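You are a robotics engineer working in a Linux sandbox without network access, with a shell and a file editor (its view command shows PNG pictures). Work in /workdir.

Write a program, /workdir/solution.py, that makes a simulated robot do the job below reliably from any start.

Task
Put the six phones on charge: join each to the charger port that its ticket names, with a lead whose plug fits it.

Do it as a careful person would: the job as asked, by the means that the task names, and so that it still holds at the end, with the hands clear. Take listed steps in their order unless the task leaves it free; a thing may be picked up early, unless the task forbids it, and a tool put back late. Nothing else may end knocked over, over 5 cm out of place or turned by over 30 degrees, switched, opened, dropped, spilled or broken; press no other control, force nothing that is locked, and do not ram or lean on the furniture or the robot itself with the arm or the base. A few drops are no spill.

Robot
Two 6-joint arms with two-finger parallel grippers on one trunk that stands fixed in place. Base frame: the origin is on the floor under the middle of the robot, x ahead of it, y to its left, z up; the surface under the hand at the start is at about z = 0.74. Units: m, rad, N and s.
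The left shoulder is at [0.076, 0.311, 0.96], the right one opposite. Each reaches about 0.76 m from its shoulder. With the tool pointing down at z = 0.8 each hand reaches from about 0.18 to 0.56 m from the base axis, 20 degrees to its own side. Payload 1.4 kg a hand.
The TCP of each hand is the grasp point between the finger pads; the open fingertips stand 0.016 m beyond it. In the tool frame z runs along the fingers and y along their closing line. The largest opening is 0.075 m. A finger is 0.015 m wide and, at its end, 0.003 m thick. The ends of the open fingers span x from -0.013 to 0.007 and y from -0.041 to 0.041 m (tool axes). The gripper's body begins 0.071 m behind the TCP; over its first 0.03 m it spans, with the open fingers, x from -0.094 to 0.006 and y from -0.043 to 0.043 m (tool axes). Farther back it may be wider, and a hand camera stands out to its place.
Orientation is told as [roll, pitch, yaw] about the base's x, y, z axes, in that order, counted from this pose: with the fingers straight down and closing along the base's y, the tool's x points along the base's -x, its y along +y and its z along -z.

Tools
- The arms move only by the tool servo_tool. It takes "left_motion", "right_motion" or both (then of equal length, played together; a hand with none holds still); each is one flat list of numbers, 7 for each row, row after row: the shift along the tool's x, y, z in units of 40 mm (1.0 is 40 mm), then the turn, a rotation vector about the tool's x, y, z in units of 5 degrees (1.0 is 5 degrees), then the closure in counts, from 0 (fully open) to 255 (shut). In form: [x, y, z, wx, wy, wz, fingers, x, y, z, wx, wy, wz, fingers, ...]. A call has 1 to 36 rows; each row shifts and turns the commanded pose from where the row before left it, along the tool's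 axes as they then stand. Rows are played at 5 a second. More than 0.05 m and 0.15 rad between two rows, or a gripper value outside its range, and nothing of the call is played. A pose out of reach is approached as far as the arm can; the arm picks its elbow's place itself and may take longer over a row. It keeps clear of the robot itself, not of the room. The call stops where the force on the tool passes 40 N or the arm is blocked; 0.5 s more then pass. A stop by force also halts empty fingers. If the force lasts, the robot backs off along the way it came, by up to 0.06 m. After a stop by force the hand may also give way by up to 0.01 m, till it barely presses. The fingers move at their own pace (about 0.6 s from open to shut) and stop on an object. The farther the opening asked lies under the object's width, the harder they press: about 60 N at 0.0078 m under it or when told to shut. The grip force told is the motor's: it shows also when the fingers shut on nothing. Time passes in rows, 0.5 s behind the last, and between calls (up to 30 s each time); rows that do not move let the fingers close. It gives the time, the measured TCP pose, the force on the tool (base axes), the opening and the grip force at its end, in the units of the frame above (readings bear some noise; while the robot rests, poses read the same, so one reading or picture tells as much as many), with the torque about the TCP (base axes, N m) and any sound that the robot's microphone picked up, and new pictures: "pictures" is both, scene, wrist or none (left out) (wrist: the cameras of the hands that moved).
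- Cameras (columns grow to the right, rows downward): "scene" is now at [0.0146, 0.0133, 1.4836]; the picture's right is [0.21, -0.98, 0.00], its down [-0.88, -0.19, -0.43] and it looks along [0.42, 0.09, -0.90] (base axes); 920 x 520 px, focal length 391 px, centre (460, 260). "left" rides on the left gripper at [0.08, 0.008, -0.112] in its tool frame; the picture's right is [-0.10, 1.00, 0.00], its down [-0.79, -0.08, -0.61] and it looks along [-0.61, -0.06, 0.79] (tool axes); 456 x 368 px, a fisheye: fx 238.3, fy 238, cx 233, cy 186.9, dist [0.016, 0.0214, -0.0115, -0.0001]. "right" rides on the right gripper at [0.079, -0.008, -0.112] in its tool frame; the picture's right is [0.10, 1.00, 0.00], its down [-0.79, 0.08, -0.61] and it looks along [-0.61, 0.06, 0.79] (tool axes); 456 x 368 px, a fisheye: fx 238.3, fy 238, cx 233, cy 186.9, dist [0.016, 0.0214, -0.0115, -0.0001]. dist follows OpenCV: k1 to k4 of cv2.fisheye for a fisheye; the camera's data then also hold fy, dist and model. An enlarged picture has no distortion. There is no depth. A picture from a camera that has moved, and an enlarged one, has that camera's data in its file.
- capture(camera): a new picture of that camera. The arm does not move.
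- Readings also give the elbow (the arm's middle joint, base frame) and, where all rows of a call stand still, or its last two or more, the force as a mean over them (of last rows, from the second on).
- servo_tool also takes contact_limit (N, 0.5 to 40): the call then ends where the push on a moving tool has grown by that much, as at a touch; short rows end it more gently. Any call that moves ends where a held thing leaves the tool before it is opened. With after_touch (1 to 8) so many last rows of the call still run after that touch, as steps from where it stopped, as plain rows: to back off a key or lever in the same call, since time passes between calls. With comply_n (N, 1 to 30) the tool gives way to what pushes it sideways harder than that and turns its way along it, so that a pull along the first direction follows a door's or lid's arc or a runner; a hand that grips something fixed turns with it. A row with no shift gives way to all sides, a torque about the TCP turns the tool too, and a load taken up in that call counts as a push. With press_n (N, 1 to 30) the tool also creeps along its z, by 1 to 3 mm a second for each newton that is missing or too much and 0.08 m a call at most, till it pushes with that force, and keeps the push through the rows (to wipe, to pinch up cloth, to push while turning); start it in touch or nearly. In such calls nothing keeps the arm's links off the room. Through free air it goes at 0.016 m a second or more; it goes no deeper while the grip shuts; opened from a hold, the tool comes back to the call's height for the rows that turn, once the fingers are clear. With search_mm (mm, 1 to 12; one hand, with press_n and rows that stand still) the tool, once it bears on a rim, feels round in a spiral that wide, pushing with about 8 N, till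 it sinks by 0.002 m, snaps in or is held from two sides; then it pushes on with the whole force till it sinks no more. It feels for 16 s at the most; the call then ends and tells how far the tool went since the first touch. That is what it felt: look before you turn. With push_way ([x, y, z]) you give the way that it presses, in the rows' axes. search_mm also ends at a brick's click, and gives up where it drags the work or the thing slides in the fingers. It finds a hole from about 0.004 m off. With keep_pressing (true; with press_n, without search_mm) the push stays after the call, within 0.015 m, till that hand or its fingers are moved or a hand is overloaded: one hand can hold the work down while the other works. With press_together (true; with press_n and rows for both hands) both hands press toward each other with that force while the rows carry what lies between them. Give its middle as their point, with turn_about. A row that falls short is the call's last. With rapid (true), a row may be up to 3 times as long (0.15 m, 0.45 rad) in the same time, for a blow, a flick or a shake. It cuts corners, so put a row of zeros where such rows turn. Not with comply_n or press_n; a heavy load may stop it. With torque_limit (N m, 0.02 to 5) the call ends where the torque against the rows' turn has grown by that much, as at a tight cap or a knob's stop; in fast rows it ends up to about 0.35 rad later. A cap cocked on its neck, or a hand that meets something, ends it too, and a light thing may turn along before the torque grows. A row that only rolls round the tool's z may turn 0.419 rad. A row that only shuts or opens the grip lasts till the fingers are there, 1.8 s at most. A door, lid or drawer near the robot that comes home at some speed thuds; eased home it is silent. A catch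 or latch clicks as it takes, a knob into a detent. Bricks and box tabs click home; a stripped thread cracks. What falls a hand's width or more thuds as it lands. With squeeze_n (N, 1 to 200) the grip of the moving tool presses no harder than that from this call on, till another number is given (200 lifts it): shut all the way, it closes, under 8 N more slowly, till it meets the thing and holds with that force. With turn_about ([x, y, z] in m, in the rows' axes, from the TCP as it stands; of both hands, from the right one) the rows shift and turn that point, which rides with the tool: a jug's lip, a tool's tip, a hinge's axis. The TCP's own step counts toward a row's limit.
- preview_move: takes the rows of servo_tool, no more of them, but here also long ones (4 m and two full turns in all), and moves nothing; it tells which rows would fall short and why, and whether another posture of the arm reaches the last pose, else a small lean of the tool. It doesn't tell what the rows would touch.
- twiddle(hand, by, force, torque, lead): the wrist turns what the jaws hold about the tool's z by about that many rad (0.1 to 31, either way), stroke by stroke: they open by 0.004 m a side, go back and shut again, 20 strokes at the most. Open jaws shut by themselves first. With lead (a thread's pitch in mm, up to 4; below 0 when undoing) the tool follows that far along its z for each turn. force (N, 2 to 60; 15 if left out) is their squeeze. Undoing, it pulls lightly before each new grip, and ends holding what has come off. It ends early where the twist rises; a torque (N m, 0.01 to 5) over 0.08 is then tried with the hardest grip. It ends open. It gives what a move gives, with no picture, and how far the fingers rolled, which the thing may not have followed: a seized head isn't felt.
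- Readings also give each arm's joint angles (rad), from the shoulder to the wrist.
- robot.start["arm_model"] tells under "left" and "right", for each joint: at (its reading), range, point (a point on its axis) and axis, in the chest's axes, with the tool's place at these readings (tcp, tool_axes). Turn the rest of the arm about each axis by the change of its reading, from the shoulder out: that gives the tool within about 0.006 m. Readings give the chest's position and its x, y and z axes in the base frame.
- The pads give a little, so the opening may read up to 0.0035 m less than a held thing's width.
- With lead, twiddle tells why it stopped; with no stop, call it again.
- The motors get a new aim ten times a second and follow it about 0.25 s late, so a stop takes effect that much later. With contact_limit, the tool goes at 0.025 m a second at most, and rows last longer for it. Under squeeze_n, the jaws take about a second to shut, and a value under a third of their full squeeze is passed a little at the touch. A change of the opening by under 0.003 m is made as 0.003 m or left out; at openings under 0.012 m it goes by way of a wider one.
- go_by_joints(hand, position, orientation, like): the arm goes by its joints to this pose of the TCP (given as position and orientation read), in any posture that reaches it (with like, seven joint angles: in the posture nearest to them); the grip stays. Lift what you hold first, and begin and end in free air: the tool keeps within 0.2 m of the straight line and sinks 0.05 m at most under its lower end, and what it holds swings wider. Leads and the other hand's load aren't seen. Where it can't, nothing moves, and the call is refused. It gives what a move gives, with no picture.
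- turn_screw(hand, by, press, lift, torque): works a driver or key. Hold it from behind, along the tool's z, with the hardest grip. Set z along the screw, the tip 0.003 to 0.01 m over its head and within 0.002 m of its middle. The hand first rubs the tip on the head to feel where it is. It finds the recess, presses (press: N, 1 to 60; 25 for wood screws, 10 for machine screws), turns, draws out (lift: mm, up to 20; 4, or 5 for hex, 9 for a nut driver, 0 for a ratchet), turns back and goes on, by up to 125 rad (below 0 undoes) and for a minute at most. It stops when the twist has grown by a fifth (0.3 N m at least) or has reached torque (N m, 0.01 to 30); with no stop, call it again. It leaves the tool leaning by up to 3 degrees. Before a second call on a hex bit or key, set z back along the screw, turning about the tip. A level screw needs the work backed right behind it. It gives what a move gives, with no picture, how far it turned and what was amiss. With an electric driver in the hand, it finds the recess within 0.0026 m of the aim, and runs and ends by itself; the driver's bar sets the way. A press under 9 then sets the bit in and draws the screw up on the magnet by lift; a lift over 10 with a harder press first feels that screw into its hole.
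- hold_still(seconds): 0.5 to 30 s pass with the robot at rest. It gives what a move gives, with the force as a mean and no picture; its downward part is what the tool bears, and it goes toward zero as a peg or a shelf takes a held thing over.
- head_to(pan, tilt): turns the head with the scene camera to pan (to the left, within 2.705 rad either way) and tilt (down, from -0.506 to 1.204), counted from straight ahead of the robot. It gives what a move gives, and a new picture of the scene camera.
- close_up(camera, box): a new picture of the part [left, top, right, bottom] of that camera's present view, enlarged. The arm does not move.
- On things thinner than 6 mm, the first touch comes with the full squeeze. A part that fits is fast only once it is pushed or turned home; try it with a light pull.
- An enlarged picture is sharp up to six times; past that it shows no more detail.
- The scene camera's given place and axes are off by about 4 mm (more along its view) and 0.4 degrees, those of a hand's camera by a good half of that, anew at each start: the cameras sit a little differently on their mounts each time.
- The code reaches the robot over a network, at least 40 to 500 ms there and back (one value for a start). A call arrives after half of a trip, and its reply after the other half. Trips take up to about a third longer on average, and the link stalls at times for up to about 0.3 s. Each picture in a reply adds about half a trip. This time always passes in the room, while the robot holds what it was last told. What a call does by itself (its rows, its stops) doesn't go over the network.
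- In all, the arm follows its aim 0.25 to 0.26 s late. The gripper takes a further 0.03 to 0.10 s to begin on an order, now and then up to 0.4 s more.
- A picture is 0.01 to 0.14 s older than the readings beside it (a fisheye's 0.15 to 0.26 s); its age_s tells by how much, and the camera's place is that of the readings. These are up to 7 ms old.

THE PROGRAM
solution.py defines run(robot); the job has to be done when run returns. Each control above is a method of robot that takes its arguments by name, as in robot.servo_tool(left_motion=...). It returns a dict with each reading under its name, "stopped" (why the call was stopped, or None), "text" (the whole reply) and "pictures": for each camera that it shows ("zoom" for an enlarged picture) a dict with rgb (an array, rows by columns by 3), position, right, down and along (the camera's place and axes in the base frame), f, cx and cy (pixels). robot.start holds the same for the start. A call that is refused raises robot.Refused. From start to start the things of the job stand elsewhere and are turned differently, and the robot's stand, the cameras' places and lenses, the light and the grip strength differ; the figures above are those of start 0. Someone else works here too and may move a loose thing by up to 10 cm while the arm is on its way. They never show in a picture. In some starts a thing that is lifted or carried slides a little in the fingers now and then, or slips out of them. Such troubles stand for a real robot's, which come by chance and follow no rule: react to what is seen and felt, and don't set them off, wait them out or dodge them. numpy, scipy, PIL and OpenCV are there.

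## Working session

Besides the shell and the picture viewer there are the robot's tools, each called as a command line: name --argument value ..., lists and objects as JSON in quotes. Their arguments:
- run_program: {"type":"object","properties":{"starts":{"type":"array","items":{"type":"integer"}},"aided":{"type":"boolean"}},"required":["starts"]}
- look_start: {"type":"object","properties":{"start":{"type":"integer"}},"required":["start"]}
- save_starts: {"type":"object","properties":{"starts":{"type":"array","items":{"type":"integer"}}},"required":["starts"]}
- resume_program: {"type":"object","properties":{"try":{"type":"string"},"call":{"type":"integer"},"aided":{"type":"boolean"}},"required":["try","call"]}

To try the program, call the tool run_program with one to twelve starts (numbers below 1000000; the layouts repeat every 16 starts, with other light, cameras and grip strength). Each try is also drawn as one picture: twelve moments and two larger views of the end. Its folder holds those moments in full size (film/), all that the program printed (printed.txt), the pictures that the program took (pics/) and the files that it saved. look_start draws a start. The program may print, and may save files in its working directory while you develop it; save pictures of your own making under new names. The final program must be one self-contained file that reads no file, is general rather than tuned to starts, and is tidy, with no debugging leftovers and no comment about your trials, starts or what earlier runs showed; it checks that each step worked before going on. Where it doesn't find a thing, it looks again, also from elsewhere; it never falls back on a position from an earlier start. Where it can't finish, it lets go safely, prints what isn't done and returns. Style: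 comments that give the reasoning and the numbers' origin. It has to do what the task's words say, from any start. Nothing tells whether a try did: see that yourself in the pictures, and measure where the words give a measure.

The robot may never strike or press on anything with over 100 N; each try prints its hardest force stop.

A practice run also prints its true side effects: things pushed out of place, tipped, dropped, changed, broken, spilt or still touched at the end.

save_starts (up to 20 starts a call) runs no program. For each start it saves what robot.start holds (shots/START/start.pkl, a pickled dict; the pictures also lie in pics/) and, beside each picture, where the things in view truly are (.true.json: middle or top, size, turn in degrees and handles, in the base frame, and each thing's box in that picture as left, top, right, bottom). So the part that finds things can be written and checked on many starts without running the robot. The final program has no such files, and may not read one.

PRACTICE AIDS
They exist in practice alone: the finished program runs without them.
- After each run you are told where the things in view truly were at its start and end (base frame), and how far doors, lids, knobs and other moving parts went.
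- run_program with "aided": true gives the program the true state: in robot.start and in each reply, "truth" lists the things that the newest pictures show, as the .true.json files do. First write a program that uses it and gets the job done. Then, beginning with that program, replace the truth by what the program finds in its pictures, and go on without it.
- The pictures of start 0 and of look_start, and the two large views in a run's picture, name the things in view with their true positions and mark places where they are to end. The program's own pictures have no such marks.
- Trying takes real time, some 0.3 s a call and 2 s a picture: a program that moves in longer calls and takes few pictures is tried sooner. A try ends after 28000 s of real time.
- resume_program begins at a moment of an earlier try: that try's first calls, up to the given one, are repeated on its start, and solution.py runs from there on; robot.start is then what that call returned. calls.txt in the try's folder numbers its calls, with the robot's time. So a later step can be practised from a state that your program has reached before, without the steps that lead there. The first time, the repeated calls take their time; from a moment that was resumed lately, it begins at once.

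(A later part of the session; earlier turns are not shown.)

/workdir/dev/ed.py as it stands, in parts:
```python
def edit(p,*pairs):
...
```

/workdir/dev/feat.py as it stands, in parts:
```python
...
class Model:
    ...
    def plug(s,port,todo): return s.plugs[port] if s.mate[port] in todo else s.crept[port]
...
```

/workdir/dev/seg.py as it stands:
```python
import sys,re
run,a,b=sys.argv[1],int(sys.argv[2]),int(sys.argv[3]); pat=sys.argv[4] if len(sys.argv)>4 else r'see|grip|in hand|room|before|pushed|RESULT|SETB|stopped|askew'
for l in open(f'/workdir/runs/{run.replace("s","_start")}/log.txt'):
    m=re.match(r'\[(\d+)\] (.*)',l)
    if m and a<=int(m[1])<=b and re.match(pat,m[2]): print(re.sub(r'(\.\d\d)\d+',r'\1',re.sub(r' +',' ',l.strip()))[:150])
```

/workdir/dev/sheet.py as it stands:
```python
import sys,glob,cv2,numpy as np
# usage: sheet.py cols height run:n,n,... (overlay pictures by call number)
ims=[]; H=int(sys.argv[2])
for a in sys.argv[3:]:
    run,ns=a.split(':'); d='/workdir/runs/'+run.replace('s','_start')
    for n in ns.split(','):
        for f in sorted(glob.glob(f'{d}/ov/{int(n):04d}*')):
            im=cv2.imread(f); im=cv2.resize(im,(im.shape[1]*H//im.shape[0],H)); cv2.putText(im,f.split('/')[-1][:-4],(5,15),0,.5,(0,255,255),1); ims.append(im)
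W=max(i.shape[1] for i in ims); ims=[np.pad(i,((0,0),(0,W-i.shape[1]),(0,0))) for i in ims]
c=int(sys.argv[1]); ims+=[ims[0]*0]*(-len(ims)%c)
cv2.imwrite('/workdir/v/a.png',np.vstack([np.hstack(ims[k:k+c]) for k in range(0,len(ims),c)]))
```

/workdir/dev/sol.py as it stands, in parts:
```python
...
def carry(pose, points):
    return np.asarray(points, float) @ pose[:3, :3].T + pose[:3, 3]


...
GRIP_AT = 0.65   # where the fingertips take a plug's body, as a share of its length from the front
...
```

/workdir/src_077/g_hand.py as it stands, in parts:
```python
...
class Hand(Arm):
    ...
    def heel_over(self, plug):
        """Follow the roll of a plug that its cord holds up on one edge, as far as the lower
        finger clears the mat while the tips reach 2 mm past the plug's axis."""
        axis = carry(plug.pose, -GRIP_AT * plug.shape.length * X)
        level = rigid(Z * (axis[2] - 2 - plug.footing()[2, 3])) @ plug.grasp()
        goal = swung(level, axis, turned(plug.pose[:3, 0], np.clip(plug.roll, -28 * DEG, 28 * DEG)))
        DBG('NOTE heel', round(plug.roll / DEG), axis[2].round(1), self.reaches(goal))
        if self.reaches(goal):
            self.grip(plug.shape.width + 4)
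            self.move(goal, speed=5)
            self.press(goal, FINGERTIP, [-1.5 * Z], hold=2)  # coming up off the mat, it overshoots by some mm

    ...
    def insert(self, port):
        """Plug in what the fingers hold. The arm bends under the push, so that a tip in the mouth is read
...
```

View /workdir/v/a.png

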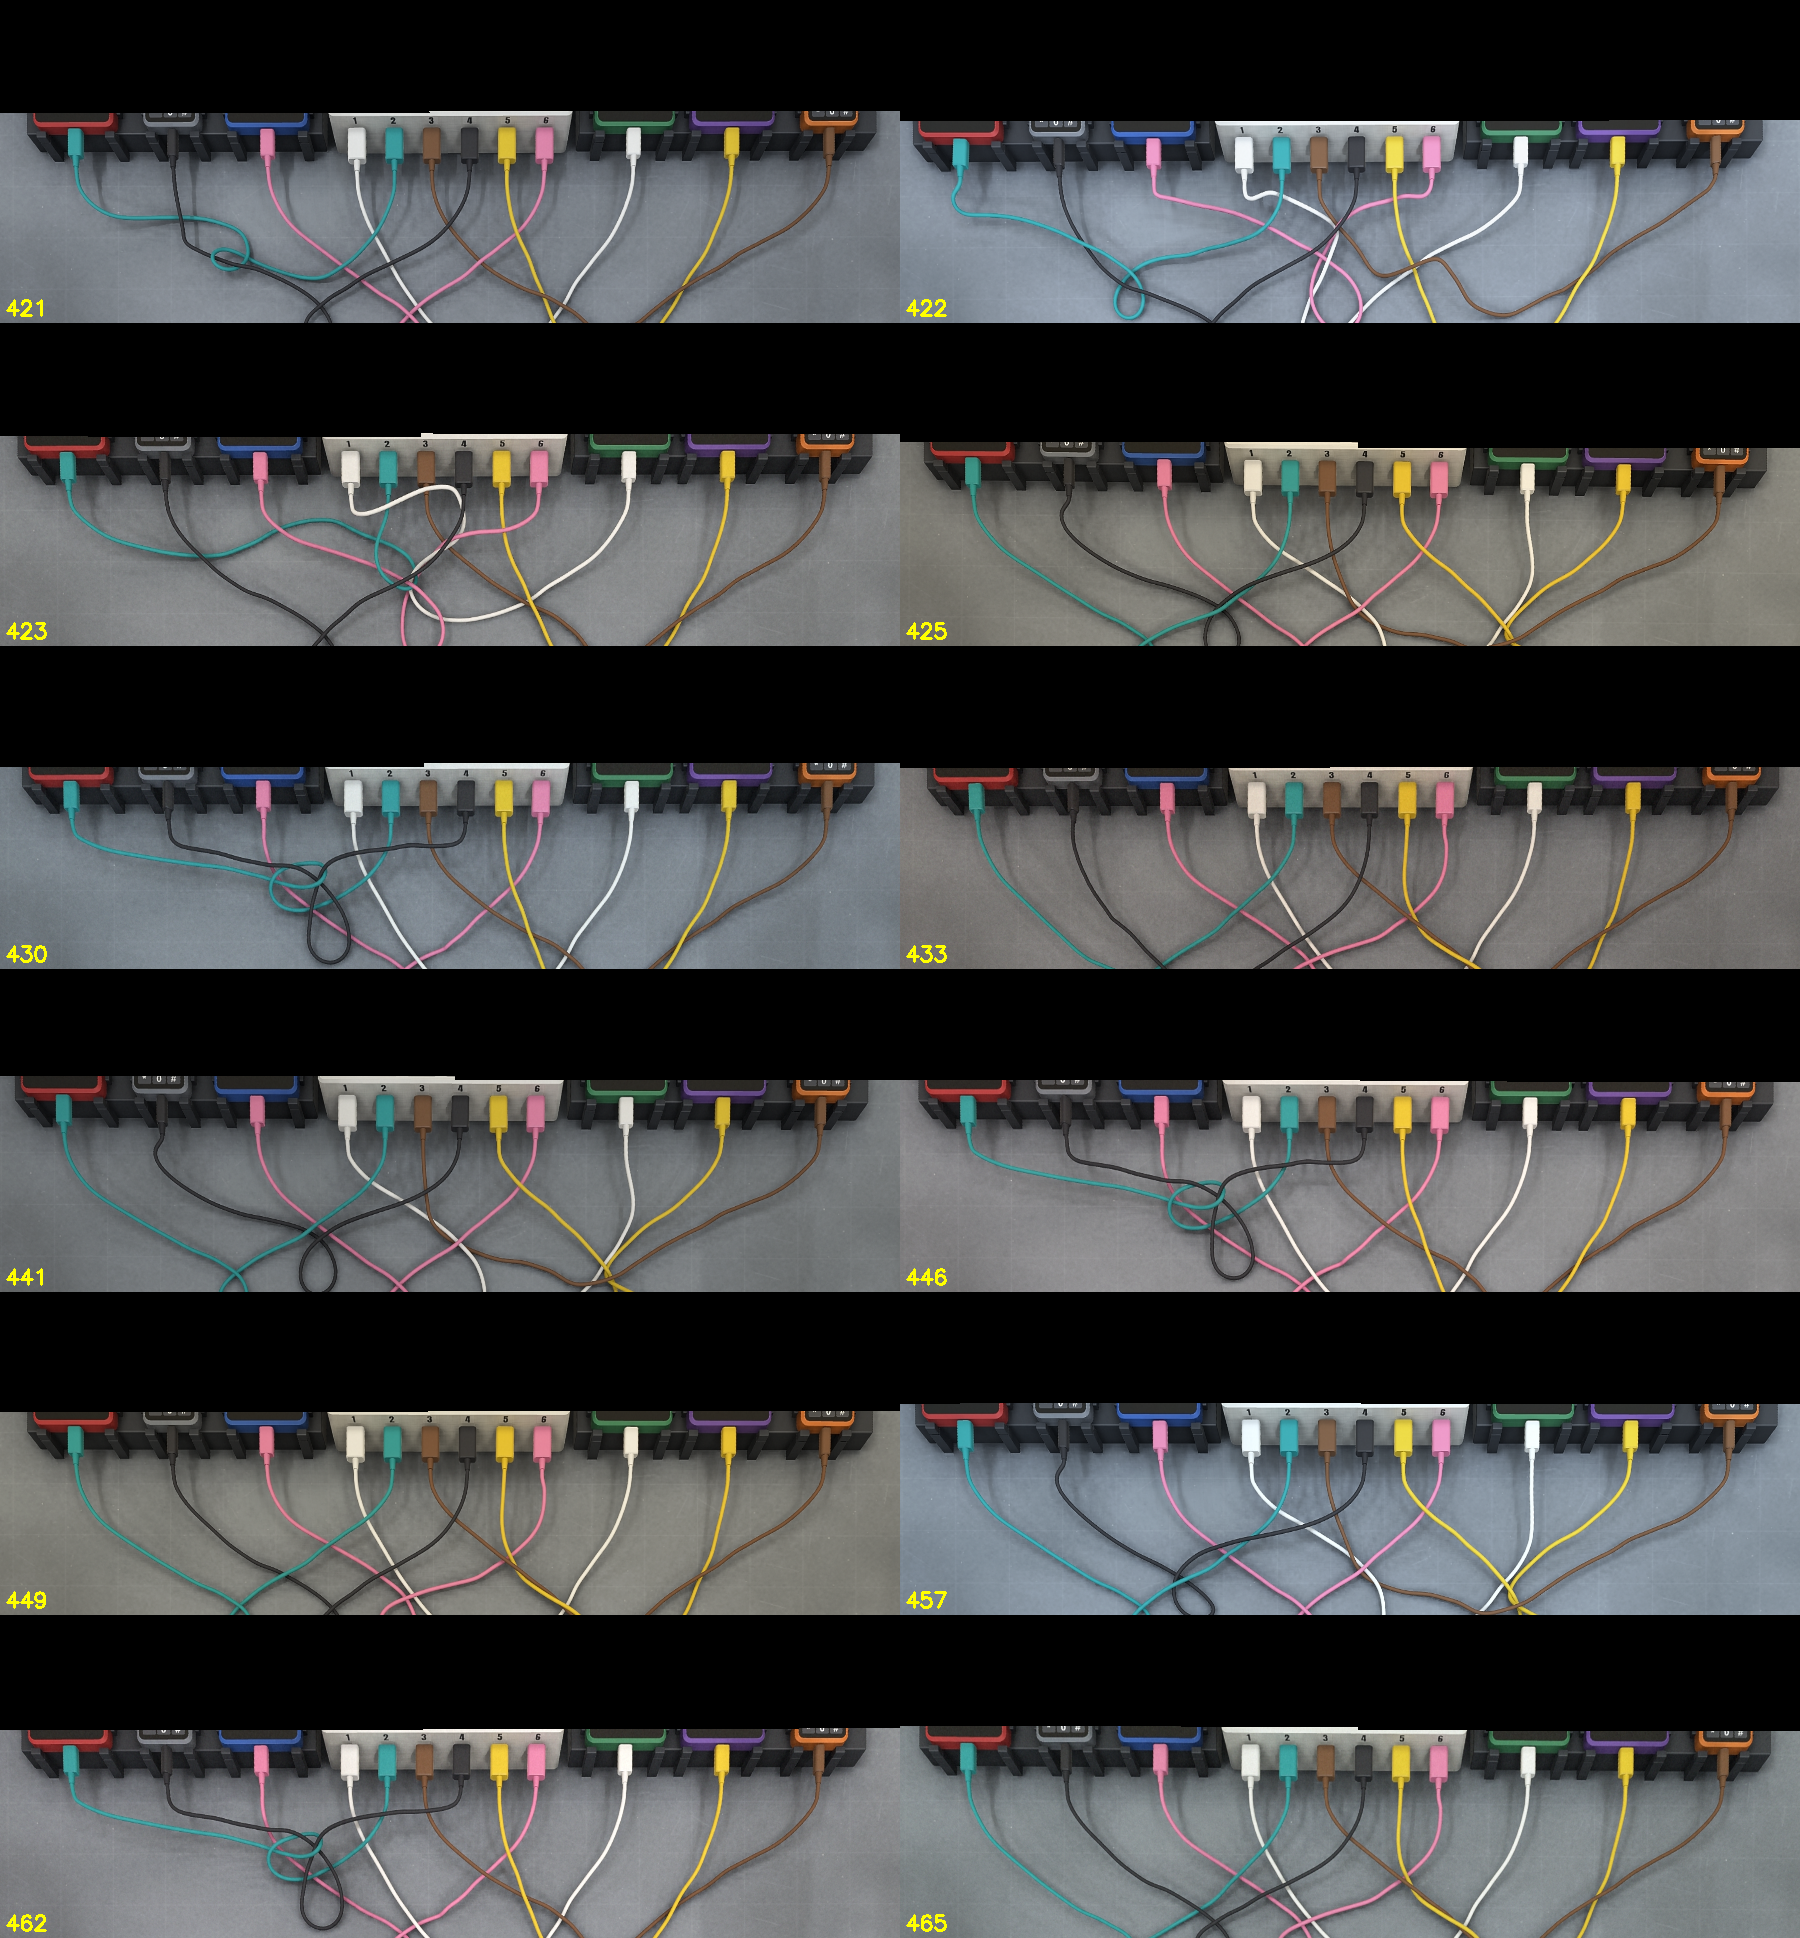

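```bash
cd /workdir && python3 dev/seg.py 077s433 420 615 'MOVE|see |grip|SETBACK|NOTE (tow|prop|heel)|down|stopped' | cut -c1-170; ls runs/077_start433/ov | awk -F_ '$1>=420 && $1<=590' | tr '\n' ' '
```

```text
[428] MOVE black wide plug [-113. 267.] 67 charger port 4 ['l'] q1.15 land 0 slide 35 room -2
[428] NOTE tow left [-188. 179.] [-18. -41.] -13
[434] down [ 4.61 3.37 -1.43 -0.56 1.11 0.85] z -1.12
[435] NOTE tow grip 2.9 7.3
[444] MOVE black wide plug [-105. 242.] 19 charger port 4 ['l'] q0.78 land 12 slide 0 room 7
[448] see black wide plug share 0.48 [ -1.81 0.16 -4.94 54.63 28.32 -13.81] first 0.25
[450] see black wide plug share 0.58 [ 0.6 1.02 -1.51 4.58 5.67 -1.41] first 0.58
[453] see black wide plug share 0.68 [ 0.36 -1.19 1.22 4.64 1.4 0.6 ] first 0.68
[453] NOTE propped 4.1
[454] down [-0.44 -0.25 0.8 0.03 -0.02 -0.29] z 3.33
[454] NOTE heel 69 8.6 True
[458] grip 1.9 0.2
[458] SETBACK the fingers closed on something else than the black wide plug
[483] MOVE black wide plug [-104. 241.] 30 charger port 4 ['l'] q0.88 land 18 slide 9 room 3
[487] see black wide plug share 0.59 [ -0.3 1.11 -4.22 -67.95 15.73 15.98] first 0.16
[489] see black wide plug share 0.73 [ 1.43 -1.25 2.13 -2.91 3.19 -0.89] first 0.73
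[492] see black wide plug share 0.72 [ 2.05 0.73 -1.55 -2.79 1.3 -0.48] first 0.72
[494] down [-0.94 0.26 -5.92 -0.19 0.07 0.09] z 5.98
[494] NOTE heel -94 6.3 True
[498] grip 1.4 0.1
[498] SETBACK the fingers closed on something else than the black wide plug
[523] MOVE black wide plug [-96. 229.] 23 charger port 4 ['l'] q0.93 land 0 slide 0 room -2
[523] NOTE tow left [-158. 226.] [-43. 68.] 9
[529] down [ 5.35 2.24 -1.26 -0.26 1.07 0.37] z -1.63
[530] stopped: stopped in row 2 (left hand): the held thing left the tool; the commanded pose is now the measured one
[530] NOTE tow grip 3.1 6.3
[531] stopped: stopped in row 2 (left hand): the held thing left the tool; the commanded pose is now the measured one
[532] SETBACK the arm was stopped
[557] MOVE black wide plug [-96. 231.] 17 charger port 4 ['l'] q0.95 land 21 slide 0 room 7
[561] see black wide plug share 0.80 [ 3.21 2.88 -5.91 -76.49 5.92 9.42] first 0.19
[563] see black wide plug share 0.91 [ 1.83 0.93 0.94 -0.67 -0.57 -1.35] first 0.91
[566] see black wide plug share 0.76 [ 2. 0.34 -1.4 -0.81 0.46 0.34] first 0.76
[568] down [-6.21 -1.61 0.57 0.41 -1.37 -0.32] z 2.29
[568] NOTE heel -94 -0.9 True
[572] stopped: stopped in row 1 (left hand): the force on the tool passed its limit at 40 N (the readings are from after the stop); the commanded pose
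[572] grip 2.0 0.1
[572] SETBACK the fingers closed on something else than the black wide plug
[579] MOVE black wide plug [-119. 241.] 16 charger port 4 ['l'] q1.38 land 0 slide 0 room -2
[583] see black wide plug share 0.93 [ 0.85 0.09 -0.53 4.13 1.83 0.69] first 0.93
[585] see black wide plug share 0.74 [-0.32 -0.25 -0.52 1.28 0.04 0.01] first 0.74
[588] down [ 3.71 1.96 -0.25 -0.25 0.58 0.09] z -1.66
[589] grip 14.6 58.0
[615] MOVE black pin plug [-89. 225.] 19 phone 2 from the left ['l'] q1.35 land 0 slide 0 room 7
[615] NOTE tow left [-120. 216.] [-64. 48.] 14
```

```bash
cd /workdir && ls runs/077_start433/ov | grep -E '^0(44[0-9]|45[0-9]|48[0-9]|49[0-9]|56[0-9]|58[0-9])' | tr '\n' ' '; python3 dev/sheet.py 4 300 077s433:448,450,453,487,489,492,561,563,566,583,585
```

```text
0444a_plan.jpg 0447a_loc.jpg 0448a_seen.jpg 0450a_seen.jpg 0453a_seen.jpg 0486a_loc.jpg 0487a_seen.jpg 0489a_seen.jpg 0492a_seen.jpg 0560a_loc.jpg 0561a_seen.jpg 0563a_seen.jpg 0566a_seen.jpg 0582a_loc.jpg 0583a_seen.jpg 0585a_seen.jpg 
```

View /workdir/v/a.png

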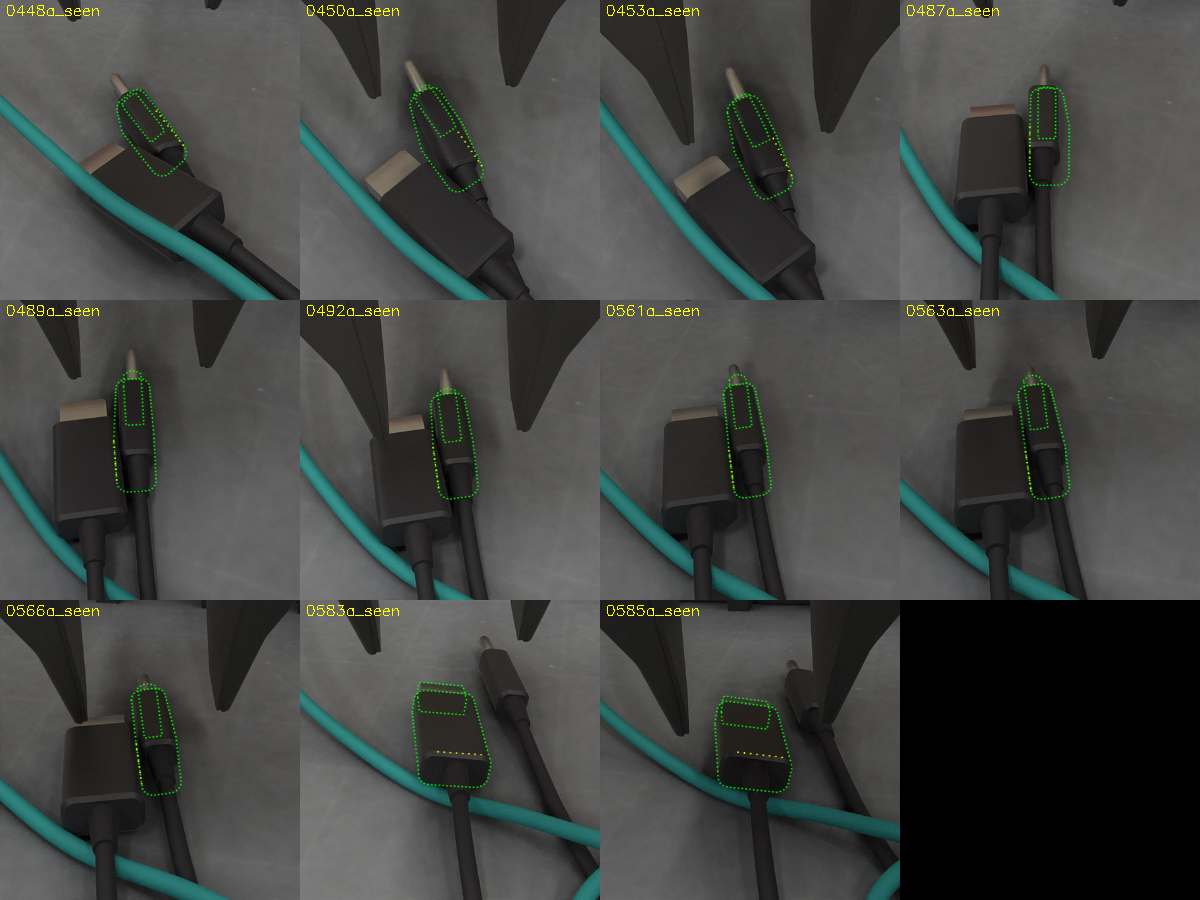

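```bash
cd /workdir && grep -h 'NOTE heel' runs/0[67]*/log.txt | awk '{printf "%s/%s ", $4,$5}' | fold -w 200; echo; cat > /tmp/e.py <<'EOF'
import sys; sys.path.insert(0,'dev')
from ed import edit
edit('g_hand.py',
('''        axis = carry(plug.pose, -GRIP_AT * plug.shape.length * X)
''','''        axis = carry(plug.pose, -GRIP_AT * plug.shape.length * X)
        axis[2] = max(axis[2], plug.shape.height / 2 + 1)  # on its edge it cannot lie lower, whatever the fit says
'''))
EOF
python3 /tmp/e.py && python3 dev/build.py && rm -rf src_078 && cp -r src src_078 && python3 dev/final.py dev/final_078.py && cp dev/sol.py dev/old078.py && cp dev/wrapper.py solution.py && awk 'length>120' dev/final_078.py | wc -l
```

```text
40/5.5 37/5.4 43/5.8 44/7.0 -44/4.7 -36/7.4 45/4.8 -44/4.8 -36/7.4 69/8.6 -94/6.3 -94/-0.9 
1988 lines
0
```

run_program --starts '[480,482,483,484,488,490,491,492,493,495,481,497]'

```text
start 480: the program ran to its end; ended at 914 s after 551 calls; force stops 0; side effects: none; picture: runs/078_start480/film.png
truly, at the start (base frame, m): white lead middle [0.346, -0.005, 0.742]; white wide plug middle [0.488, -0.022, 0.744], turned -105.0 degrees; white small plug middle [0.478, -0.062, 0.744], turned -105.0 degrees; black lead middle [0.37, 0.342, 0.742]; black wide plug middle [0.514, 0.342, 0.744], turned -98.0 degrees; black pin plug middle [0.511, 0.3, 0.744], turned -98.0 degrees; yellow lead middle [0.37, -0.192, 0.742]; yellow wide plug middle [0.514, -0.171, 0.744], turned -112.0 degrees; yellow small plug middle [0.499, -0.21, 0.744], turned -112.0 degrees; teal lead middle [0.333, 0.289, 0.743]; teal wide plug middle [0.468, 0.248, 0.744], turned -110.0 degrees; teal small plug middle [0.455, 0.208, 0.744], turned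 -117.0 degrees; pink lead middle [0.301, 0.136, 0.742]; pink wide plug middle [0.433, 0.081, 0.744], turned -121.0 degrees; pink small plug middle [0.412, 0.044, 0.744], turned -121.0 degrees; brown lead middle [0.275, -0.083, 0.742]
truly, at the end (base frame, m): white lead middle [0.456, 0.039, 0.753]; white wide plug middle [0.531, 0.105, 0.772], turned -90.0 degrees; white small plug middle [0.532, -0.146, 0.772], turned -90.0 degrees; black lead middle [0.43, 0.136, 0.752]; black wide plug middle [0.53, 0.003, 0.772], turned -91.0 degrees; black pin plug middle [0.535, 0.272, 0.772], turned -90.0 degrees; yellow lead middle [0.402, -0.152, 0.752]; yellow wide plug middle [0.53, -0.031, 0.772], turned -90.0 degrees; yellow small plug middle [0.531, -0.234, 0.772], turned -90.0 degrees; teal lead middle [0.43, 0.215, 0.754]; teal wide plug middle [0.531, 0.071, 0.772], turned -90.0 degrees; teal small plug middle [0.531, 0.36, 0.772], turned -90.0 degrees; pink lead middle [0.424, 0.058, 0.752]; pink wide plug middle [0.531, -0.065, 0.772], turned -90.0 degrees; pink small plug middle [0.531, 0.185, 0.772], turned -90.0 degrees; brown lead middle [0.43, -0.142, 0.754]
T 791

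start 482: the program ran to its end; ended at 809 s after 500 calls; force stops 0; side effects: none; picture: runs/078_start482/film.png
truly, at the start (base frame, m): white lead middle [0.325, 0.043, 0.743]; white wide plug middle [0.465, 0.013, 0.744], turned -112.0 degrees; white small plug middle [0.451, -0.027, 0.744], turned -111.0 degrees; black lead middle [0.337, 0.402, 0.742]; black wide plug middle [0.468, 0.344, 0.744], turned -122.0 degrees; black pin plug middle [0.449, 0.306, 0.744], turned -122.0 degrees; yellow lead middle [0.273, -0.22, 0.742]; yellow wide plug middle [0.413, -0.247, 0.744], turned -110.0 degrees; yellow small plug middle [0.4, -0.287, 0.744], turned -110.0 degrees; teal lead middle [0.313, 0.187, 0.742]; teal wide plug middle [0.45, 0.231, 0.744], turned -81.0 degrees; teal small plug middle [0.457, 0.189, 0.744], turned -81.0 degrees; pink lead middle [0.311, 0.113, 0.743]; pink wide plug middle [0.456, 0.129, 0.744], turned -91.0 degrees; pink small plug middle [0.45, 0.088, 0.744], turned -92.0 degrees; brown lead middle [0.337, -0.193, 0.742]
truly, at the end (base frame, m): white lead middle [0.411, -0.022, 0.75]; white wide plug middle [0.531, 0.105, 0.772], turned -90.0 degrees; white small plug middle [0.531, -0.145, 0.772], turned -90.0 degrees; black lead middle [0.427, 0.139, 0.753]; black wide plug middle [0.53, 0.003, 0.772], turned -90.0 degrees; black pin plug middle [0.535, 0.272, 0.772], turned -90.0 degrees; yellow lead middle [0.399, -0.129, 0.752]; yellow wide plug middle [0.531, -0.031, 0.772], turned -90.0 degrees; yellow small plug middle [0.531, -0.234, 0.771], turned -90.0 degrees; teal lead middle [0.433, 0.214, 0.753]; teal wide plug middle [0.53, 0.071, 0.772], turned -90.0 degrees; teal small plug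 middle [0.531, 0.36, 0.772], turned -90.0 degrees; pink lead middle [0.434, 0.055, 0.754]; pink wide plug middle [0.53, -0.064, 0.772], turned -92.0 degrees; pink small plug middle [0.531, 0.186, 0.772], turned -89.0 degrees; brown lead middle [0.431, -0.137, 0.754]
T 681

start 483: the program ran to its end; ended at 893 s after 520 calls; force stops 0; side effects: none; picture: runs/078_start483/film.png
truly, at the start (base frame, m): white lead middle [0.354, 0.02, 0.744]; white wide plug middle [0.498, -0.008, 0.744], turned -109.0 degrees; white small plug middle [0.477, -0.046, 0.744], turned -106.0 degrees; black lead middle [0.358, 0.369, 0.742]; black wide plug middle [0.498, 0.394, 0.744], turned -88.0 degrees; black pin plug middle [0.504, 0.352, 0.744], turned -88.0 degrees; yellow lead middle [0.301, -0.305, 0.742]; yellow wide plug middle [0.407, -0.209, 0.744], turned -56.0 degrees; yellow small plug middle [0.431, -0.244, 0.744], turned -56.0 degrees; teal lead middle [0.331, 0.234, 0.742]; teal wide plug middle [0.469, 0.198, 0.744], turned -113.0 degrees; teal small plug middle [0.453, 0.159, 0.744], turned -113.0 degrees; pink lead middle [0.296, 0.034, 0.743]; pink wide plug middle [0.428, 0.087, 0.744], turned -77.0 degrees; pink small plug middle [0.44, 0.049, 0.744], turned -76.0 degrees; brown lead middle [0.261, -0.032, 0.742]
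truly, at the end (base frame, m): white lead middle [0.412, -0.034, 0.751]; white wide plug middle [0.53, 0.105, 0.772], turned -90.0 degrees; white small plug middle [0.532, -0.146, 0.772], turned -90.0 degrees; black lead middle [0.427, 0.14, 0.752]; black wide plug middle [0.53, 0.003, 0.772], turned -90.0 degrees; black pin plug middle [0.535, 0.272, 0.772], turned -90.0 degrees; yellow lead middle [0.399, -0.134, 0.752]; yellow wide plug middle [0.53, -0.031, 0.772], turned -90.0 degrees; yellow small plug middle [0.532, -0.234, 0.772], turned -90.0 degrees; teal lead middle [0.434, 0.215, 0.752]; teal wide plug middle [0.531, 0.071, 0.772], turned -90.0 degrees; teal small plug middle [0.532, 0.36, 0.772], turned -90.0 degrees; pink lead middle [0.439, 0.047, 0.753]; pink wide plug middle [0.53, -0.065, 0.772], turned -90.0 degrees; pink small plug middle [0.532, 0.185, 0.772], turned -90.0 degrees; brown lead middle [0.44, -0.118, 0.757]
T 741

start 484: the program ran to its end; ended at 737 s after 524 calls; force stops 0; side effects: none; picture: runs/078_start484/film.png
truly, at the start (base frame, m): white lead middle [0.309, -0.064, 0.742]; white wide plug middle [0.451, -0.047, 0.744], turned -92.0 degrees; white small plug middle [0.45, -0.089, 0.744], turned -92.0 degrees; black lead middle [0.337, 0.281, 0.742]; black wide plug middle [0.479, 0.293, 0.744], turned -94.0 degrees; black pin plug middle [0.481, 0.25, 0.744], turned -94.0 degrees; yellow lead middle [0.315, -0.32, 0.742]; yellow wide plug middle [0.453, -0.284, 0.744], turned -84.0 degrees; yellow small plug middle [0.458, -0.326, 0.744], turned -84.0 degrees; teal lead middle [0.362, 0.137, 0.742]; teal wide plug middle [0.483, 0.213, 0.744], turned -66.0 degrees; teal small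 plug middle [0.501, 0.175, 0.744], turned -66.0 degrees; pink lead middle [0.294, 0.036, 0.742]; pink wide plug middle [0.434, 0.066, 0.744], turned -87.0 degrees; pink small plug middle [0.437, 0.024, 0.744], turned -87.0 degrees; brown lead middle [0.372, -0.169, 0.742]
truly, at the end (base frame, m): white lead middle [0.406, -0.019, 0.751]; white wide plug middle [0.531, 0.105, 0.772], turned -90.0 degrees; white small plug middle [0.531, -0.146, 0.772], turned -90.0 degrees; black lead middle [0.439, 0.14, 0.754]; black wide plug middle [0.53, 0.003, 0.772], turned -90.0 degrees; black pin plug middle [0.535, 0.272, 0.772], turned -90.0 degrees; yellow lead middle [0.399, -0.13, 0.752]; yellow wide plug middle [0.531, -0.031, 0.772], turned -90.0 degrees; yellow small plug middle [0.531, -0.234, 0.772], turned -90.0 degrees; teal lead middle [0.439, 0.208, 0.755]; teal wide plug middle [0.53, 0.071, 0.772], turned -90.0 degrees; teal small plug middle [0.531, 0.36, 0.772], turned -89.0 degrees; pink lead middle [0.424, 0.061, 0.752]; pink wide plug middle [0.53, -0.065, 0.772], turned -90.0 degrees; pink small plug middle [0.531, 0.186, 0.772], turned -90.0 degrees; brown lead middle [0.43, -0.142, 0.753]
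T 655

start 488: the program ran to its end; ended at 1056 s after 611 calls; force stops 0; side effects: none; picture: runs/078_start488/film.png
truly, at the start (base frame, m): white lead middle [0.333, -0.013, 0.742]; white wide plug middle [0.473, 0.021, 0.744], turned -86.0 degrees; white small plug middle [0.476, -0.021, 0.744], turned -86.0 degrees; black lead middle [0.343, 0.351, 0.742]; black wide plug middle [0.483, 0.379, 0.744], turned -87.0 degrees; black pin plug middle [0.49, 0.337, 0.744], turned -87.0 degrees; yellow lead middle [0.378, -0.304, 0.742]; yellow wide plug middle [0.505, -0.237, 0.744], turned -71.0 degrees; yellow small plug middle [0.519, -0.277, 0.744], turned -71.0 degrees; teal lead middle [0.326, 0.212, 0.742]; teal wide plug middle [0.462, 0.256, 0.744], turned -81.0 degrees; teal small plug middle [0.47, 0.214, 0.744], turned -81.0 degrees; pink lead middle [0.332, 0.063, 0.742]; pink wide plug middle [0.463, 0.12, 0.744], turned -73.0 degrees; pink small plug middle [0.474, 0.079, 0.744], turned -71.0 degrees; brown lead middle [0.29, -0.102, 0.742]
truly, at the end (base frame, m): white lead middle [0.406, -0.024, 0.751]; white wide plug middle [0.531, 0.105, 0.772], turned -90.0 degrees; white small plug middle [0.531, -0.146, 0.772], turned -90.0 degrees; black lead middle [0.413, 0.153, 0.758]; black wide plug middle [0.53, 0.003, 0.772], turned -91.0 degrees; black pin plug middle [0.535, 0.272, 0.772], turned -90.0 degrees; yellow lead middle [0.399, -0.134, 0.752]; yellow wide plug middle [0.53, -0.031, 0.772], turned -90.0 degrees; yellow small plug middle [0.531, -0.234, 0.771], turned -90.0 degrees; teal lead middle [0.433, 0.212, 0.756]; teal wide plug middle [0.53, 0.071, 0.772], turned -90.0 degrees; teal small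 plug middle [0.531, 0.36, 0.771], turned -89.0 degrees; pink lead middle [0.421, 0.061, 0.754]; pink wide plug middle [0.53, -0.065, 0.772], turned -91.0 degrees; pink small plug middle [0.531, 0.185, 0.772], turned -89.0 degrees; brown lead middle [0.43, -0.142, 0.754]
T 826

start 490: the program ran to its end; ended at 884 s after 526 calls; force stops 0; side effects: none; picture: runs/078_start490/film.png
truly, at the start (base frame, m): white lead middle [0.346, 0.031, 0.743]; white wide plug middle [0.493, 0.008, 0.744], turned -97.0 degrees; white small plug middle [0.471, -0.022, 0.744], turned -103.0 degrees; black lead middle [0.35, 0.378, 0.742]; black wide plug middle [0.482, 0.322, 0.744], turned -121.0 degrees; black pin plug middle [0.464, 0.284, 0.744], turned -121.0 degrees; yellow lead middle [0.373, -0.31, 0.742]; yellow wide plug middle [0.505, -0.253, 0.744], turned -75.0 degrees; yellow small plug middle [0.516, -0.294, 0.744], turned -75.0 degrees; teal lead middle [0.278, 0.238, 0.742]; teal wide plug middle [0.412, 0.188, 0.744], turned -119.0 degrees; teal small plug middle [0.392, 0.151, 0.744], turned -119.0 degrees; pink lead middle [0.354, 0.07, 0.743]; pink wide plug middle [0.495, 0.093, 0.744], turned -89.0 degrees; pink small plug middle [0.497, 0.052, 0.744], turned -92.0 degrees; brown lead middle [0.356, -0.227, 0.742]
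truly, at the end (base frame, m): white lead middle [0.407, -0.017, 0.75]; white wide plug middle [0.53, 0.105, 0.772], turned -90.0 degrees; white small plug middle [0.531, -0.146, 0.772], turned -90.0 degrees; black lead middle [0.429, 0.135, 0.752]; black wide plug middle [0.53, 0.003, 0.772], turned -90.0 degrees; black pin plug middle [0.535, 0.272, 0.772], turned -90.0 degrees; yellow lead middle [0.4, -0.146, 0.751]; yellow wide plug middle [0.53, -0.031, 0.772], turned -90.0 degrees; yellow small plug middle [0.531, -0.234, 0.772], turned -90.0 degrees; teal lead middle [0.437, 0.214, 0.755]; teal wide plug middle [0.531, 0.071, 0.772], turned -90.0 degrees; teal small plug middle [0.532, 0.36, 0.772], turned -90.0 degrees; pink lead middle [0.431, 0.061, 0.753]; pink wide plug middle [0.53, -0.065, 0.772], turned -90.0 degrees; pink small plug middle [0.532, 0.186, 0.772], turned -90.0 degrees; brown lead middle [0.429, -0.143, 0.755]
T 752

start 491: the program ran to its end; ended at 875 s after 513 calls; force stops 0; side effects: none; picture: runs/078_start491/film.png
truly, at the start (base frame, m): white lead middle [0.324, -0.053, 0.742]; white wide plug middle [0.461, -0.001, 0.744], turned -79.0 degrees; white small plug middle [0.463, -0.041, 0.744], turned -81.0 degrees; black lead middle [0.351, 0.432, 0.742]; black wide plug middle [0.476, 0.364, 0.744], turned -127.0 degrees; black pin plug middle [0.455, 0.327, 0.744], turned -127.0 degrees; yellow lead middle [0.374, -0.27, 0.742]; yellow wide plug middle [0.505, -0.212, 0.744], turned -74.0 degrees; yellow small plug middle [0.517, -0.252, 0.744], turned -74.0 degrees; teal lead middle [0.298, 0.17, 0.742]; teal wide plug middle [0.433, 0.217, 0.744], turned -79.0 degrees; teal small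 plug middle [0.442, 0.176, 0.744], turned -79.0 degrees; pink lead middle [0.384, 0.128, 0.742]; pink wide plug middle [0.517, 0.176, 0.744], turned -116.0 degrees; pink small plug middle [0.499, 0.138, 0.744], turned -116.0 degrees; brown lead middle [0.308, -0.093, 0.744]
truly, at the end (base frame, m): white lead middle [0.405, -0.023, 0.751]; white wide plug middle [0.531, 0.105, 0.772], turned -90.0 degrees; white small plug middle [0.531, -0.146, 0.772], turned -90.0 degrees; black lead middle [0.413, 0.146, 0.761]; black wide plug middle [0.53, 0.003, 0.772], turned -91.0 degrees; black pin plug middle [0.535, 0.272, 0.772], turned -90.0 degrees; yellow lead middle [0.409, -0.153, 0.751]; yellow wide plug middle [0.531, -0.031, 0.772], turned -90.0 degrees; yellow small plug middle [0.531, -0.234, 0.772], turned -90.0 degrees; teal lead middle [0.419, 0.21, 0.756]; teal wide plug middle [0.53, 0.071, 0.772], turned 90.0 degrees; teal small plug middle [0.531, 0.359, 0.771], turned -90.0 degrees; pink lead middle [0.429, 0.054, 0.753]; pink wide plug middle [0.53, -0.065, 0.772], turned -90.0 degrees; pink small plug middle [0.531, 0.186, 0.771], turned -90.0 degrees; brown lead middle [0.431, -0.141, 0.753]
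T 716

start 492: the program ran to its end; ended at 1048 s after 594 calls; force stops 0; side effects: none; picture: runs/078_start492/film.png
truly, at the start (base frame, m): white lead middle [0.379, -0.156, 0.743]; white wide plug middle [0.505, -0.099, 0.744], turned -72.0 degrees; white small plug middle [0.519, -0.139, 0.744], turned -72.0 degrees; black lead middle [0.33, 0.277, 0.742]; black wide plug middle [0.461, 0.33, 0.744], turned -77.0 degrees; black pin plug middle [0.478, 0.292, 0.744], turned -76.0 degrees; yellow lead middle [0.368, -0.276, 0.742]; yellow wide plug middle [0.487, -0.196, 0.744], turned -65.0 degrees; yellow small plug middle [0.506, -0.234, 0.744], turned -65.0 degrees; teal lead middle [0.335, 0.224, 0.743]; teal wide plug middle [0.477, 0.209, 0.744], turned -104.0 degrees; teal small plug middle [0.468, 0.168, 0.744], turned -105.0 degrees; pink lead middle [0.344, 0.103, 0.742]; pink wide plug middle [0.486, 0.116, 0.744], turned -93.0 degrees; pink small plug middle [0.485, 0.074, 0.744], turned -93.0 degrees; brown lead middle [0.293, -0.069, 0.742]
truly, at the end (base frame, m): white lead middle [0.406, -0.015, 0.752]; white wide plug middle [0.531, 0.105, 0.772], turned -90.0 degrees; white small plug middle [0.531, -0.145, 0.772], turned -90.0 degrees; black lead middle [0.421, 0.149, 0.755]; black wide plug middle [0.53, 0.003, 0.772], turned -90.0 degrees; black pin plug middle [0.535, 0.272, 0.772], turned -90.0 degrees; yellow lead middle [0.402, -0.137, 0.75]; yellow wide plug middle [0.531, -0.031, 0.772], turned -90.0 degrees; yellow small plug middle [0.531, -0.234, 0.772], turned -90.0 degrees; teal lead middle [0.436, 0.215, 0.755]; teal wide plug middle [0.531, 0.071, 0.772], turned -90.0 degrees; teal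 small plug middle [0.532, 0.36, 0.772], turned -90.0 degrees; pink lead middle [0.424, 0.059, 0.751]; pink wide plug middle [0.53, -0.065, 0.772], turned -90.0 degrees; pink small plug middle [0.531, 0.185, 0.772], turned -90.0 degrees; brown lead middle [0.43, -0.144, 0.755]
T 853

start 493: the program ran to its end; ended at 744 s after 505 calls; force stops 0; side effects: none; picture: runs/078_start493/film.png
truly, at the start (base frame, m): white lead middle [0.296, -0.05, 0.742]; white wide plug middle [0.435, -0.016, 0.744], turned -85.0 degrees; white small plug middle [0.439, -0.058, 0.744], turned -85.0 degrees; black lead middle [0.276, 0.336, 0.742]; black wide plug middle [0.409, 0.284, 0.744], turned -120.0 degrees; black pin plug middle [0.392, 0.245, 0.744], turned -120.0 degrees; yellow lead middle [0.376, -0.353, 0.742]; yellow wide plug middle [0.502, -0.285, 0.744], turned -71.0 degrees; yellow small plug middle [0.517, -0.325, 0.744], turned -71.0 degrees; teal lead middle [0.377, 0.2, 0.742]; teal wide plug middle [0.512, 0.248, 0.744], turned -79.0 degrees; teal small plug middle [0.52, 0.206, 0.744], turned -79.0 degrees; pink lead middle [0.319, 0.078, 0.742]; pink wide plug middle [0.462, 0.069, 0.744], turned -102.0 degrees; pink small plug middle [0.454, 0.028, 0.744], turned -102.0 degrees; brown lead middle [0.388, -0.228, 0.742]
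truly, at the end (base frame, m): white lead middle [0.406, -0.018, 0.752]; white wide plug middle [0.531, 0.105, 0.772], turned -90.0 degrees; white small plug middle [0.531, -0.146, 0.772], turned -90.0 degrees; black lead middle [0.426, 0.134, 0.755]; black wide plug middle [0.53, 0.003, 0.772], turned -90.0 degrees; black pin plug middle [0.535, 0.272, 0.772], turned -90.0 degrees; yellow lead middle [0.423, -0.138, 0.755]; yellow wide plug middle [0.531, -0.031, 0.772], turned -90.0 degrees; yellow small plug middle [0.531, -0.234, 0.772], turned -90.0 degrees; teal lead middle [0.434, 0.214, 0.752]; teal wide plug middle [0.53, 0.071, 0.771], turned -90.0 degrees; teal small plug middle [0.531, 0.359, 0.772], turned -89.0 degrees; pink lead middle [0.425, 0.06, 0.751]; pink wide plug middle [0.53, -0.065, 0.772], turned -90.0 degrees; pink small plug middle [0.532, 0.185, 0.772], turned -90.0 degrees; brown lead middle [0.43, -0.141, 0.757]
T 667

start 495: the program ran to its end; ended at 885 s after 638 calls; force stops 0; side effects: none; picture: runs/078_start495/film.png
truly, at the start (base frame, m): white lead middle [0.301, 0.007, 0.743]; white wide plug middle [0.446, 0.004, 0.744], turned -97.0 degrees; white small plug middle [0.435, -0.032, 0.744], turned -90.0 degrees; black lead middle [0.355, 0.33, 0.742]; black wide plug middle [0.498, 0.341, 0.744], turned -94.0 degrees; black pin plug middle [0.499, 0.298, 0.744], turned -94.0 degrees; yellow lead middle [0.295, -0.348, 0.742]; yellow wide plug middle [0.401, -0.251, 0.744], turned -56.0 degrees; yellow small plug middle [0.425, -0.286, 0.744], turned -56.0 degrees; teal lead middle [0.313, 0.243, 0.742]; teal wide plug middle [0.456, 0.228, 0.744], turned -104.0 degrees; teal small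 plug middle [0.446, 0.187, 0.744], turned -105.0 degrees; pink lead middle [0.312, 0.041, 0.742]; pink wide plug middle [0.445, 0.104, 0.744], turned -67.0 degrees; pink small plug middle [0.45, 0.06, 0.744], turned -69.0 degrees; brown lead middle [0.308, -0.181, 0.742]
truly, at the end (base frame, m): white lead middle [0.406, -0.007, 0.75]; white wide plug middle [0.531, 0.105, 0.772], turned -90.0 degrees; white small plug middle [0.531, -0.146, 0.772], turned -91.0 degrees; black lead middle [0.429, 0.136, 0.752]; black wide plug middle [0.53, 0.003, 0.772], turned -91.0 degrees; black pin plug middle [0.535, 0.272, 0.772], turned -90.0 degrees; yellow lead middle [0.399, -0.13, 0.752]; yellow wide plug middle [0.53, -0.031, 0.772], turned -90.0 degrees; yellow small plug middle [0.532, -0.234, 0.772], turned -90.0 degrees; teal lead middle [0.427, 0.216, 0.754]; teal wide plug middle [0.531, 0.071, 0.772], turned -90.0 degrees; teal small plug middle [0.531, 0.359, 0.772], turned -90.0 degrees; pink lead middle [0.425, 0.061, 0.754]; pink wide plug middle [0.53, -0.065, 0.772], turned -90.0 degrees; pink small plug middle [0.531, 0.186, 0.772], turned -90.0 degrees; brown lead middle [0.43, -0.142, 0.753]
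T 807

start 481: the program ran to its end; ended at 28 s after 39 calls; force stops 0; side effects: none; picture: runs/078_start481/film.png
truly, at the start (base frame, m): white lead middle [0.309, 0.044, 0.742]; white wide plug middle [0.45, 0.021, 0.744], turned -108.0 degrees; white small plug middle [0.438, -0.019, 0.744], turned -108.0 degrees; black lead middle [0.308, 0.218, 0.742]; black wide plug middle [0.422, 0.305, 0.745], turned -64.0 degrees; black pin plug middle [0.446, 0.27, 0.744], turned -62.0 degrees; yellow lead middle [0.32, -0.236, 0.743]; yellow wide plug middle [0.461, -0.241, 0.744], turned -98.0 degrees; yellow small plug middle [0.458, -0.283, 0.744], turned -100.0 degrees; teal lead middle [0.297, 0.246, 0.743]; teal wide plug middle [0.438, 0.21, 0.745], turned -115.0 degrees; teal small plug middle [0.417, 0.169, 0.744], turned -111.0 degrees; pink lead middle [0.365, 0.107, 0.743]; pink wide plug middle [0.494, 0.176, 0.744], turned -94.0 degrees; pink small plug middle [0.492, 0.134, 0.744], turned -94.0 degrees; brown lead middle [0.295, -0.193, 0.742]
truly, at the end (base frame, m): white lead middle [0.309, 0.044, 0.742]; white wide plug middle [0.45, 0.021, 0.744], turned -108.0 degrees; white small plug middle [0.438, -0.019, 0.744], turned -108.0 degrees; black lead middle [0.308, 0.218, 0.742]; black wide plug middle [0.422, 0.305, 0.745], turned -64.0 degrees; black pin plug middle [0.446, 0.27, 0.744], turned -62.0 degrees; yellow lead middle [0.32, -0.236, 0.743]; yellow wide plug middle [0.461, -0.241, 0.744], turned -98.0 degrees; yellow small plug middle [0.458, -0.283, 0.744], turned -100.0 degrees; teal lead middle [0.297, 0.246, 0.743]; teal wide plug middle [0.438, 0.21, 0.745], turned -115.0 degrees; teal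 small plug middle [0.417, 0.169, 0.744], turned -111.0 degrees; pink lead middle [0.365, 0.107, 0.743]; pink wide plug middle [0.494, 0.176, 0.744], turned -94.0 degrees; pink small plug middle [0.492, 0.134, 0.744], turned -94.0 degrees; brown lead middle [0.295, -0.193, 0.742]
Not done: the charger, six phones and their leads were not all found
Not done: phone 1 from the left is not joined to charger port 2 (no plug went in; no plug went in).
Not done: phone 2 from the left is not joined to charger port 4 (no plug went in; no plug went in).
Not done: phone 3 from the left is not joined to charger port 6 (no plug went in; no plug went in).
Not done: phone 4 from the left is not joined to charger port 1 (no plug went in; no plug went in).
Not done: phone 5 from the left is not joined to charger port 5 (no plug went in; no plug went in).
Not done: phone 6 from the left is not joined to charger port 3 (no plug went in; no plug went in).
T 78

start 497: the program ran to its end; ended at 801 s after 572 calls; force stops 0; side effects: none; picture: runs/078_start497/film.png
truly, at the start (base frame, m): white lead middle [0.309, 0.044, 0.742]; white wide plug middle [0.45, 0.021, 0.744], turned -108.0 degrees; white small plug middle [0.438, -0.019, 0.744], turned -108.0 degrees; black lead middle [0.308, 0.218, 0.742]; black wide plug middle [0.422, 0.305, 0.745], turned -64.0 degrees; black pin plug middle [0.446, 0.27, 0.744], turned -62.0 degrees; yellow lead middle [0.32, -0.236, 0.743]; yellow wide plug middle [0.461, -0.241, 0.744], turned -98.0 degrees; yellow small plug middle [0.458, -0.283, 0.744], turned -100.0 degrees; teal lead middle [0.297, 0.246, 0.743]; teal wide plug middle [0.438, 0.21, 0.745], turned -115.0 degrees; teal small plug middle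 [0.417, 0.169, 0.744], turned -111.0 degrees; pink lead middle [0.365, 0.107, 0.743]; pink wide plug middle [0.494, 0.176, 0.744], turned -94.0 degrees; pink small plug middle [0.492, 0.134, 0.744], turned -94.0 degrees; brown lead middle [0.295, -0.193, 0.742]
truly, at the end (base frame, m): white lead middle [0.406, -0.023, 0.751]; white wide plug middle [0.531, 0.105, 0.772], turned -90.0 degrees; white small plug middle [0.532, -0.146, 0.772], turned -90.0 degrees; black lead middle [0.429, 0.134, 0.752]; black wide plug middle [0.53, 0.003, 0.772], turned -90.0 degrees; black pin plug middle [0.535, 0.272, 0.772], turned -90.0 degrees; yellow lead middle [0.404, -0.136, 0.751]; yellow wide plug middle [0.53, -0.031, 0.772], turned -90.0 degrees; yellow small plug middle [0.531, -0.234, 0.772], turned -90.0 degrees; teal lead middle [0.429, 0.218, 0.755]; teal wide plug middle [0.531, 0.071, 0.772], turned -90.0 degrees; teal small plug middle [0.531, 0.36, 0.772], turned -90.0 degrees; pink lead middle [0.428, 0.056, 0.753]; pink wide plug middle [0.53, -0.065, 0.772], turned -90.0 degrees; pink small plug middle [0.531, 0.186, 0.772], turned -90.0 degrees; brown lead middle [0.429, -0.141, 0.756]
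T 743
```

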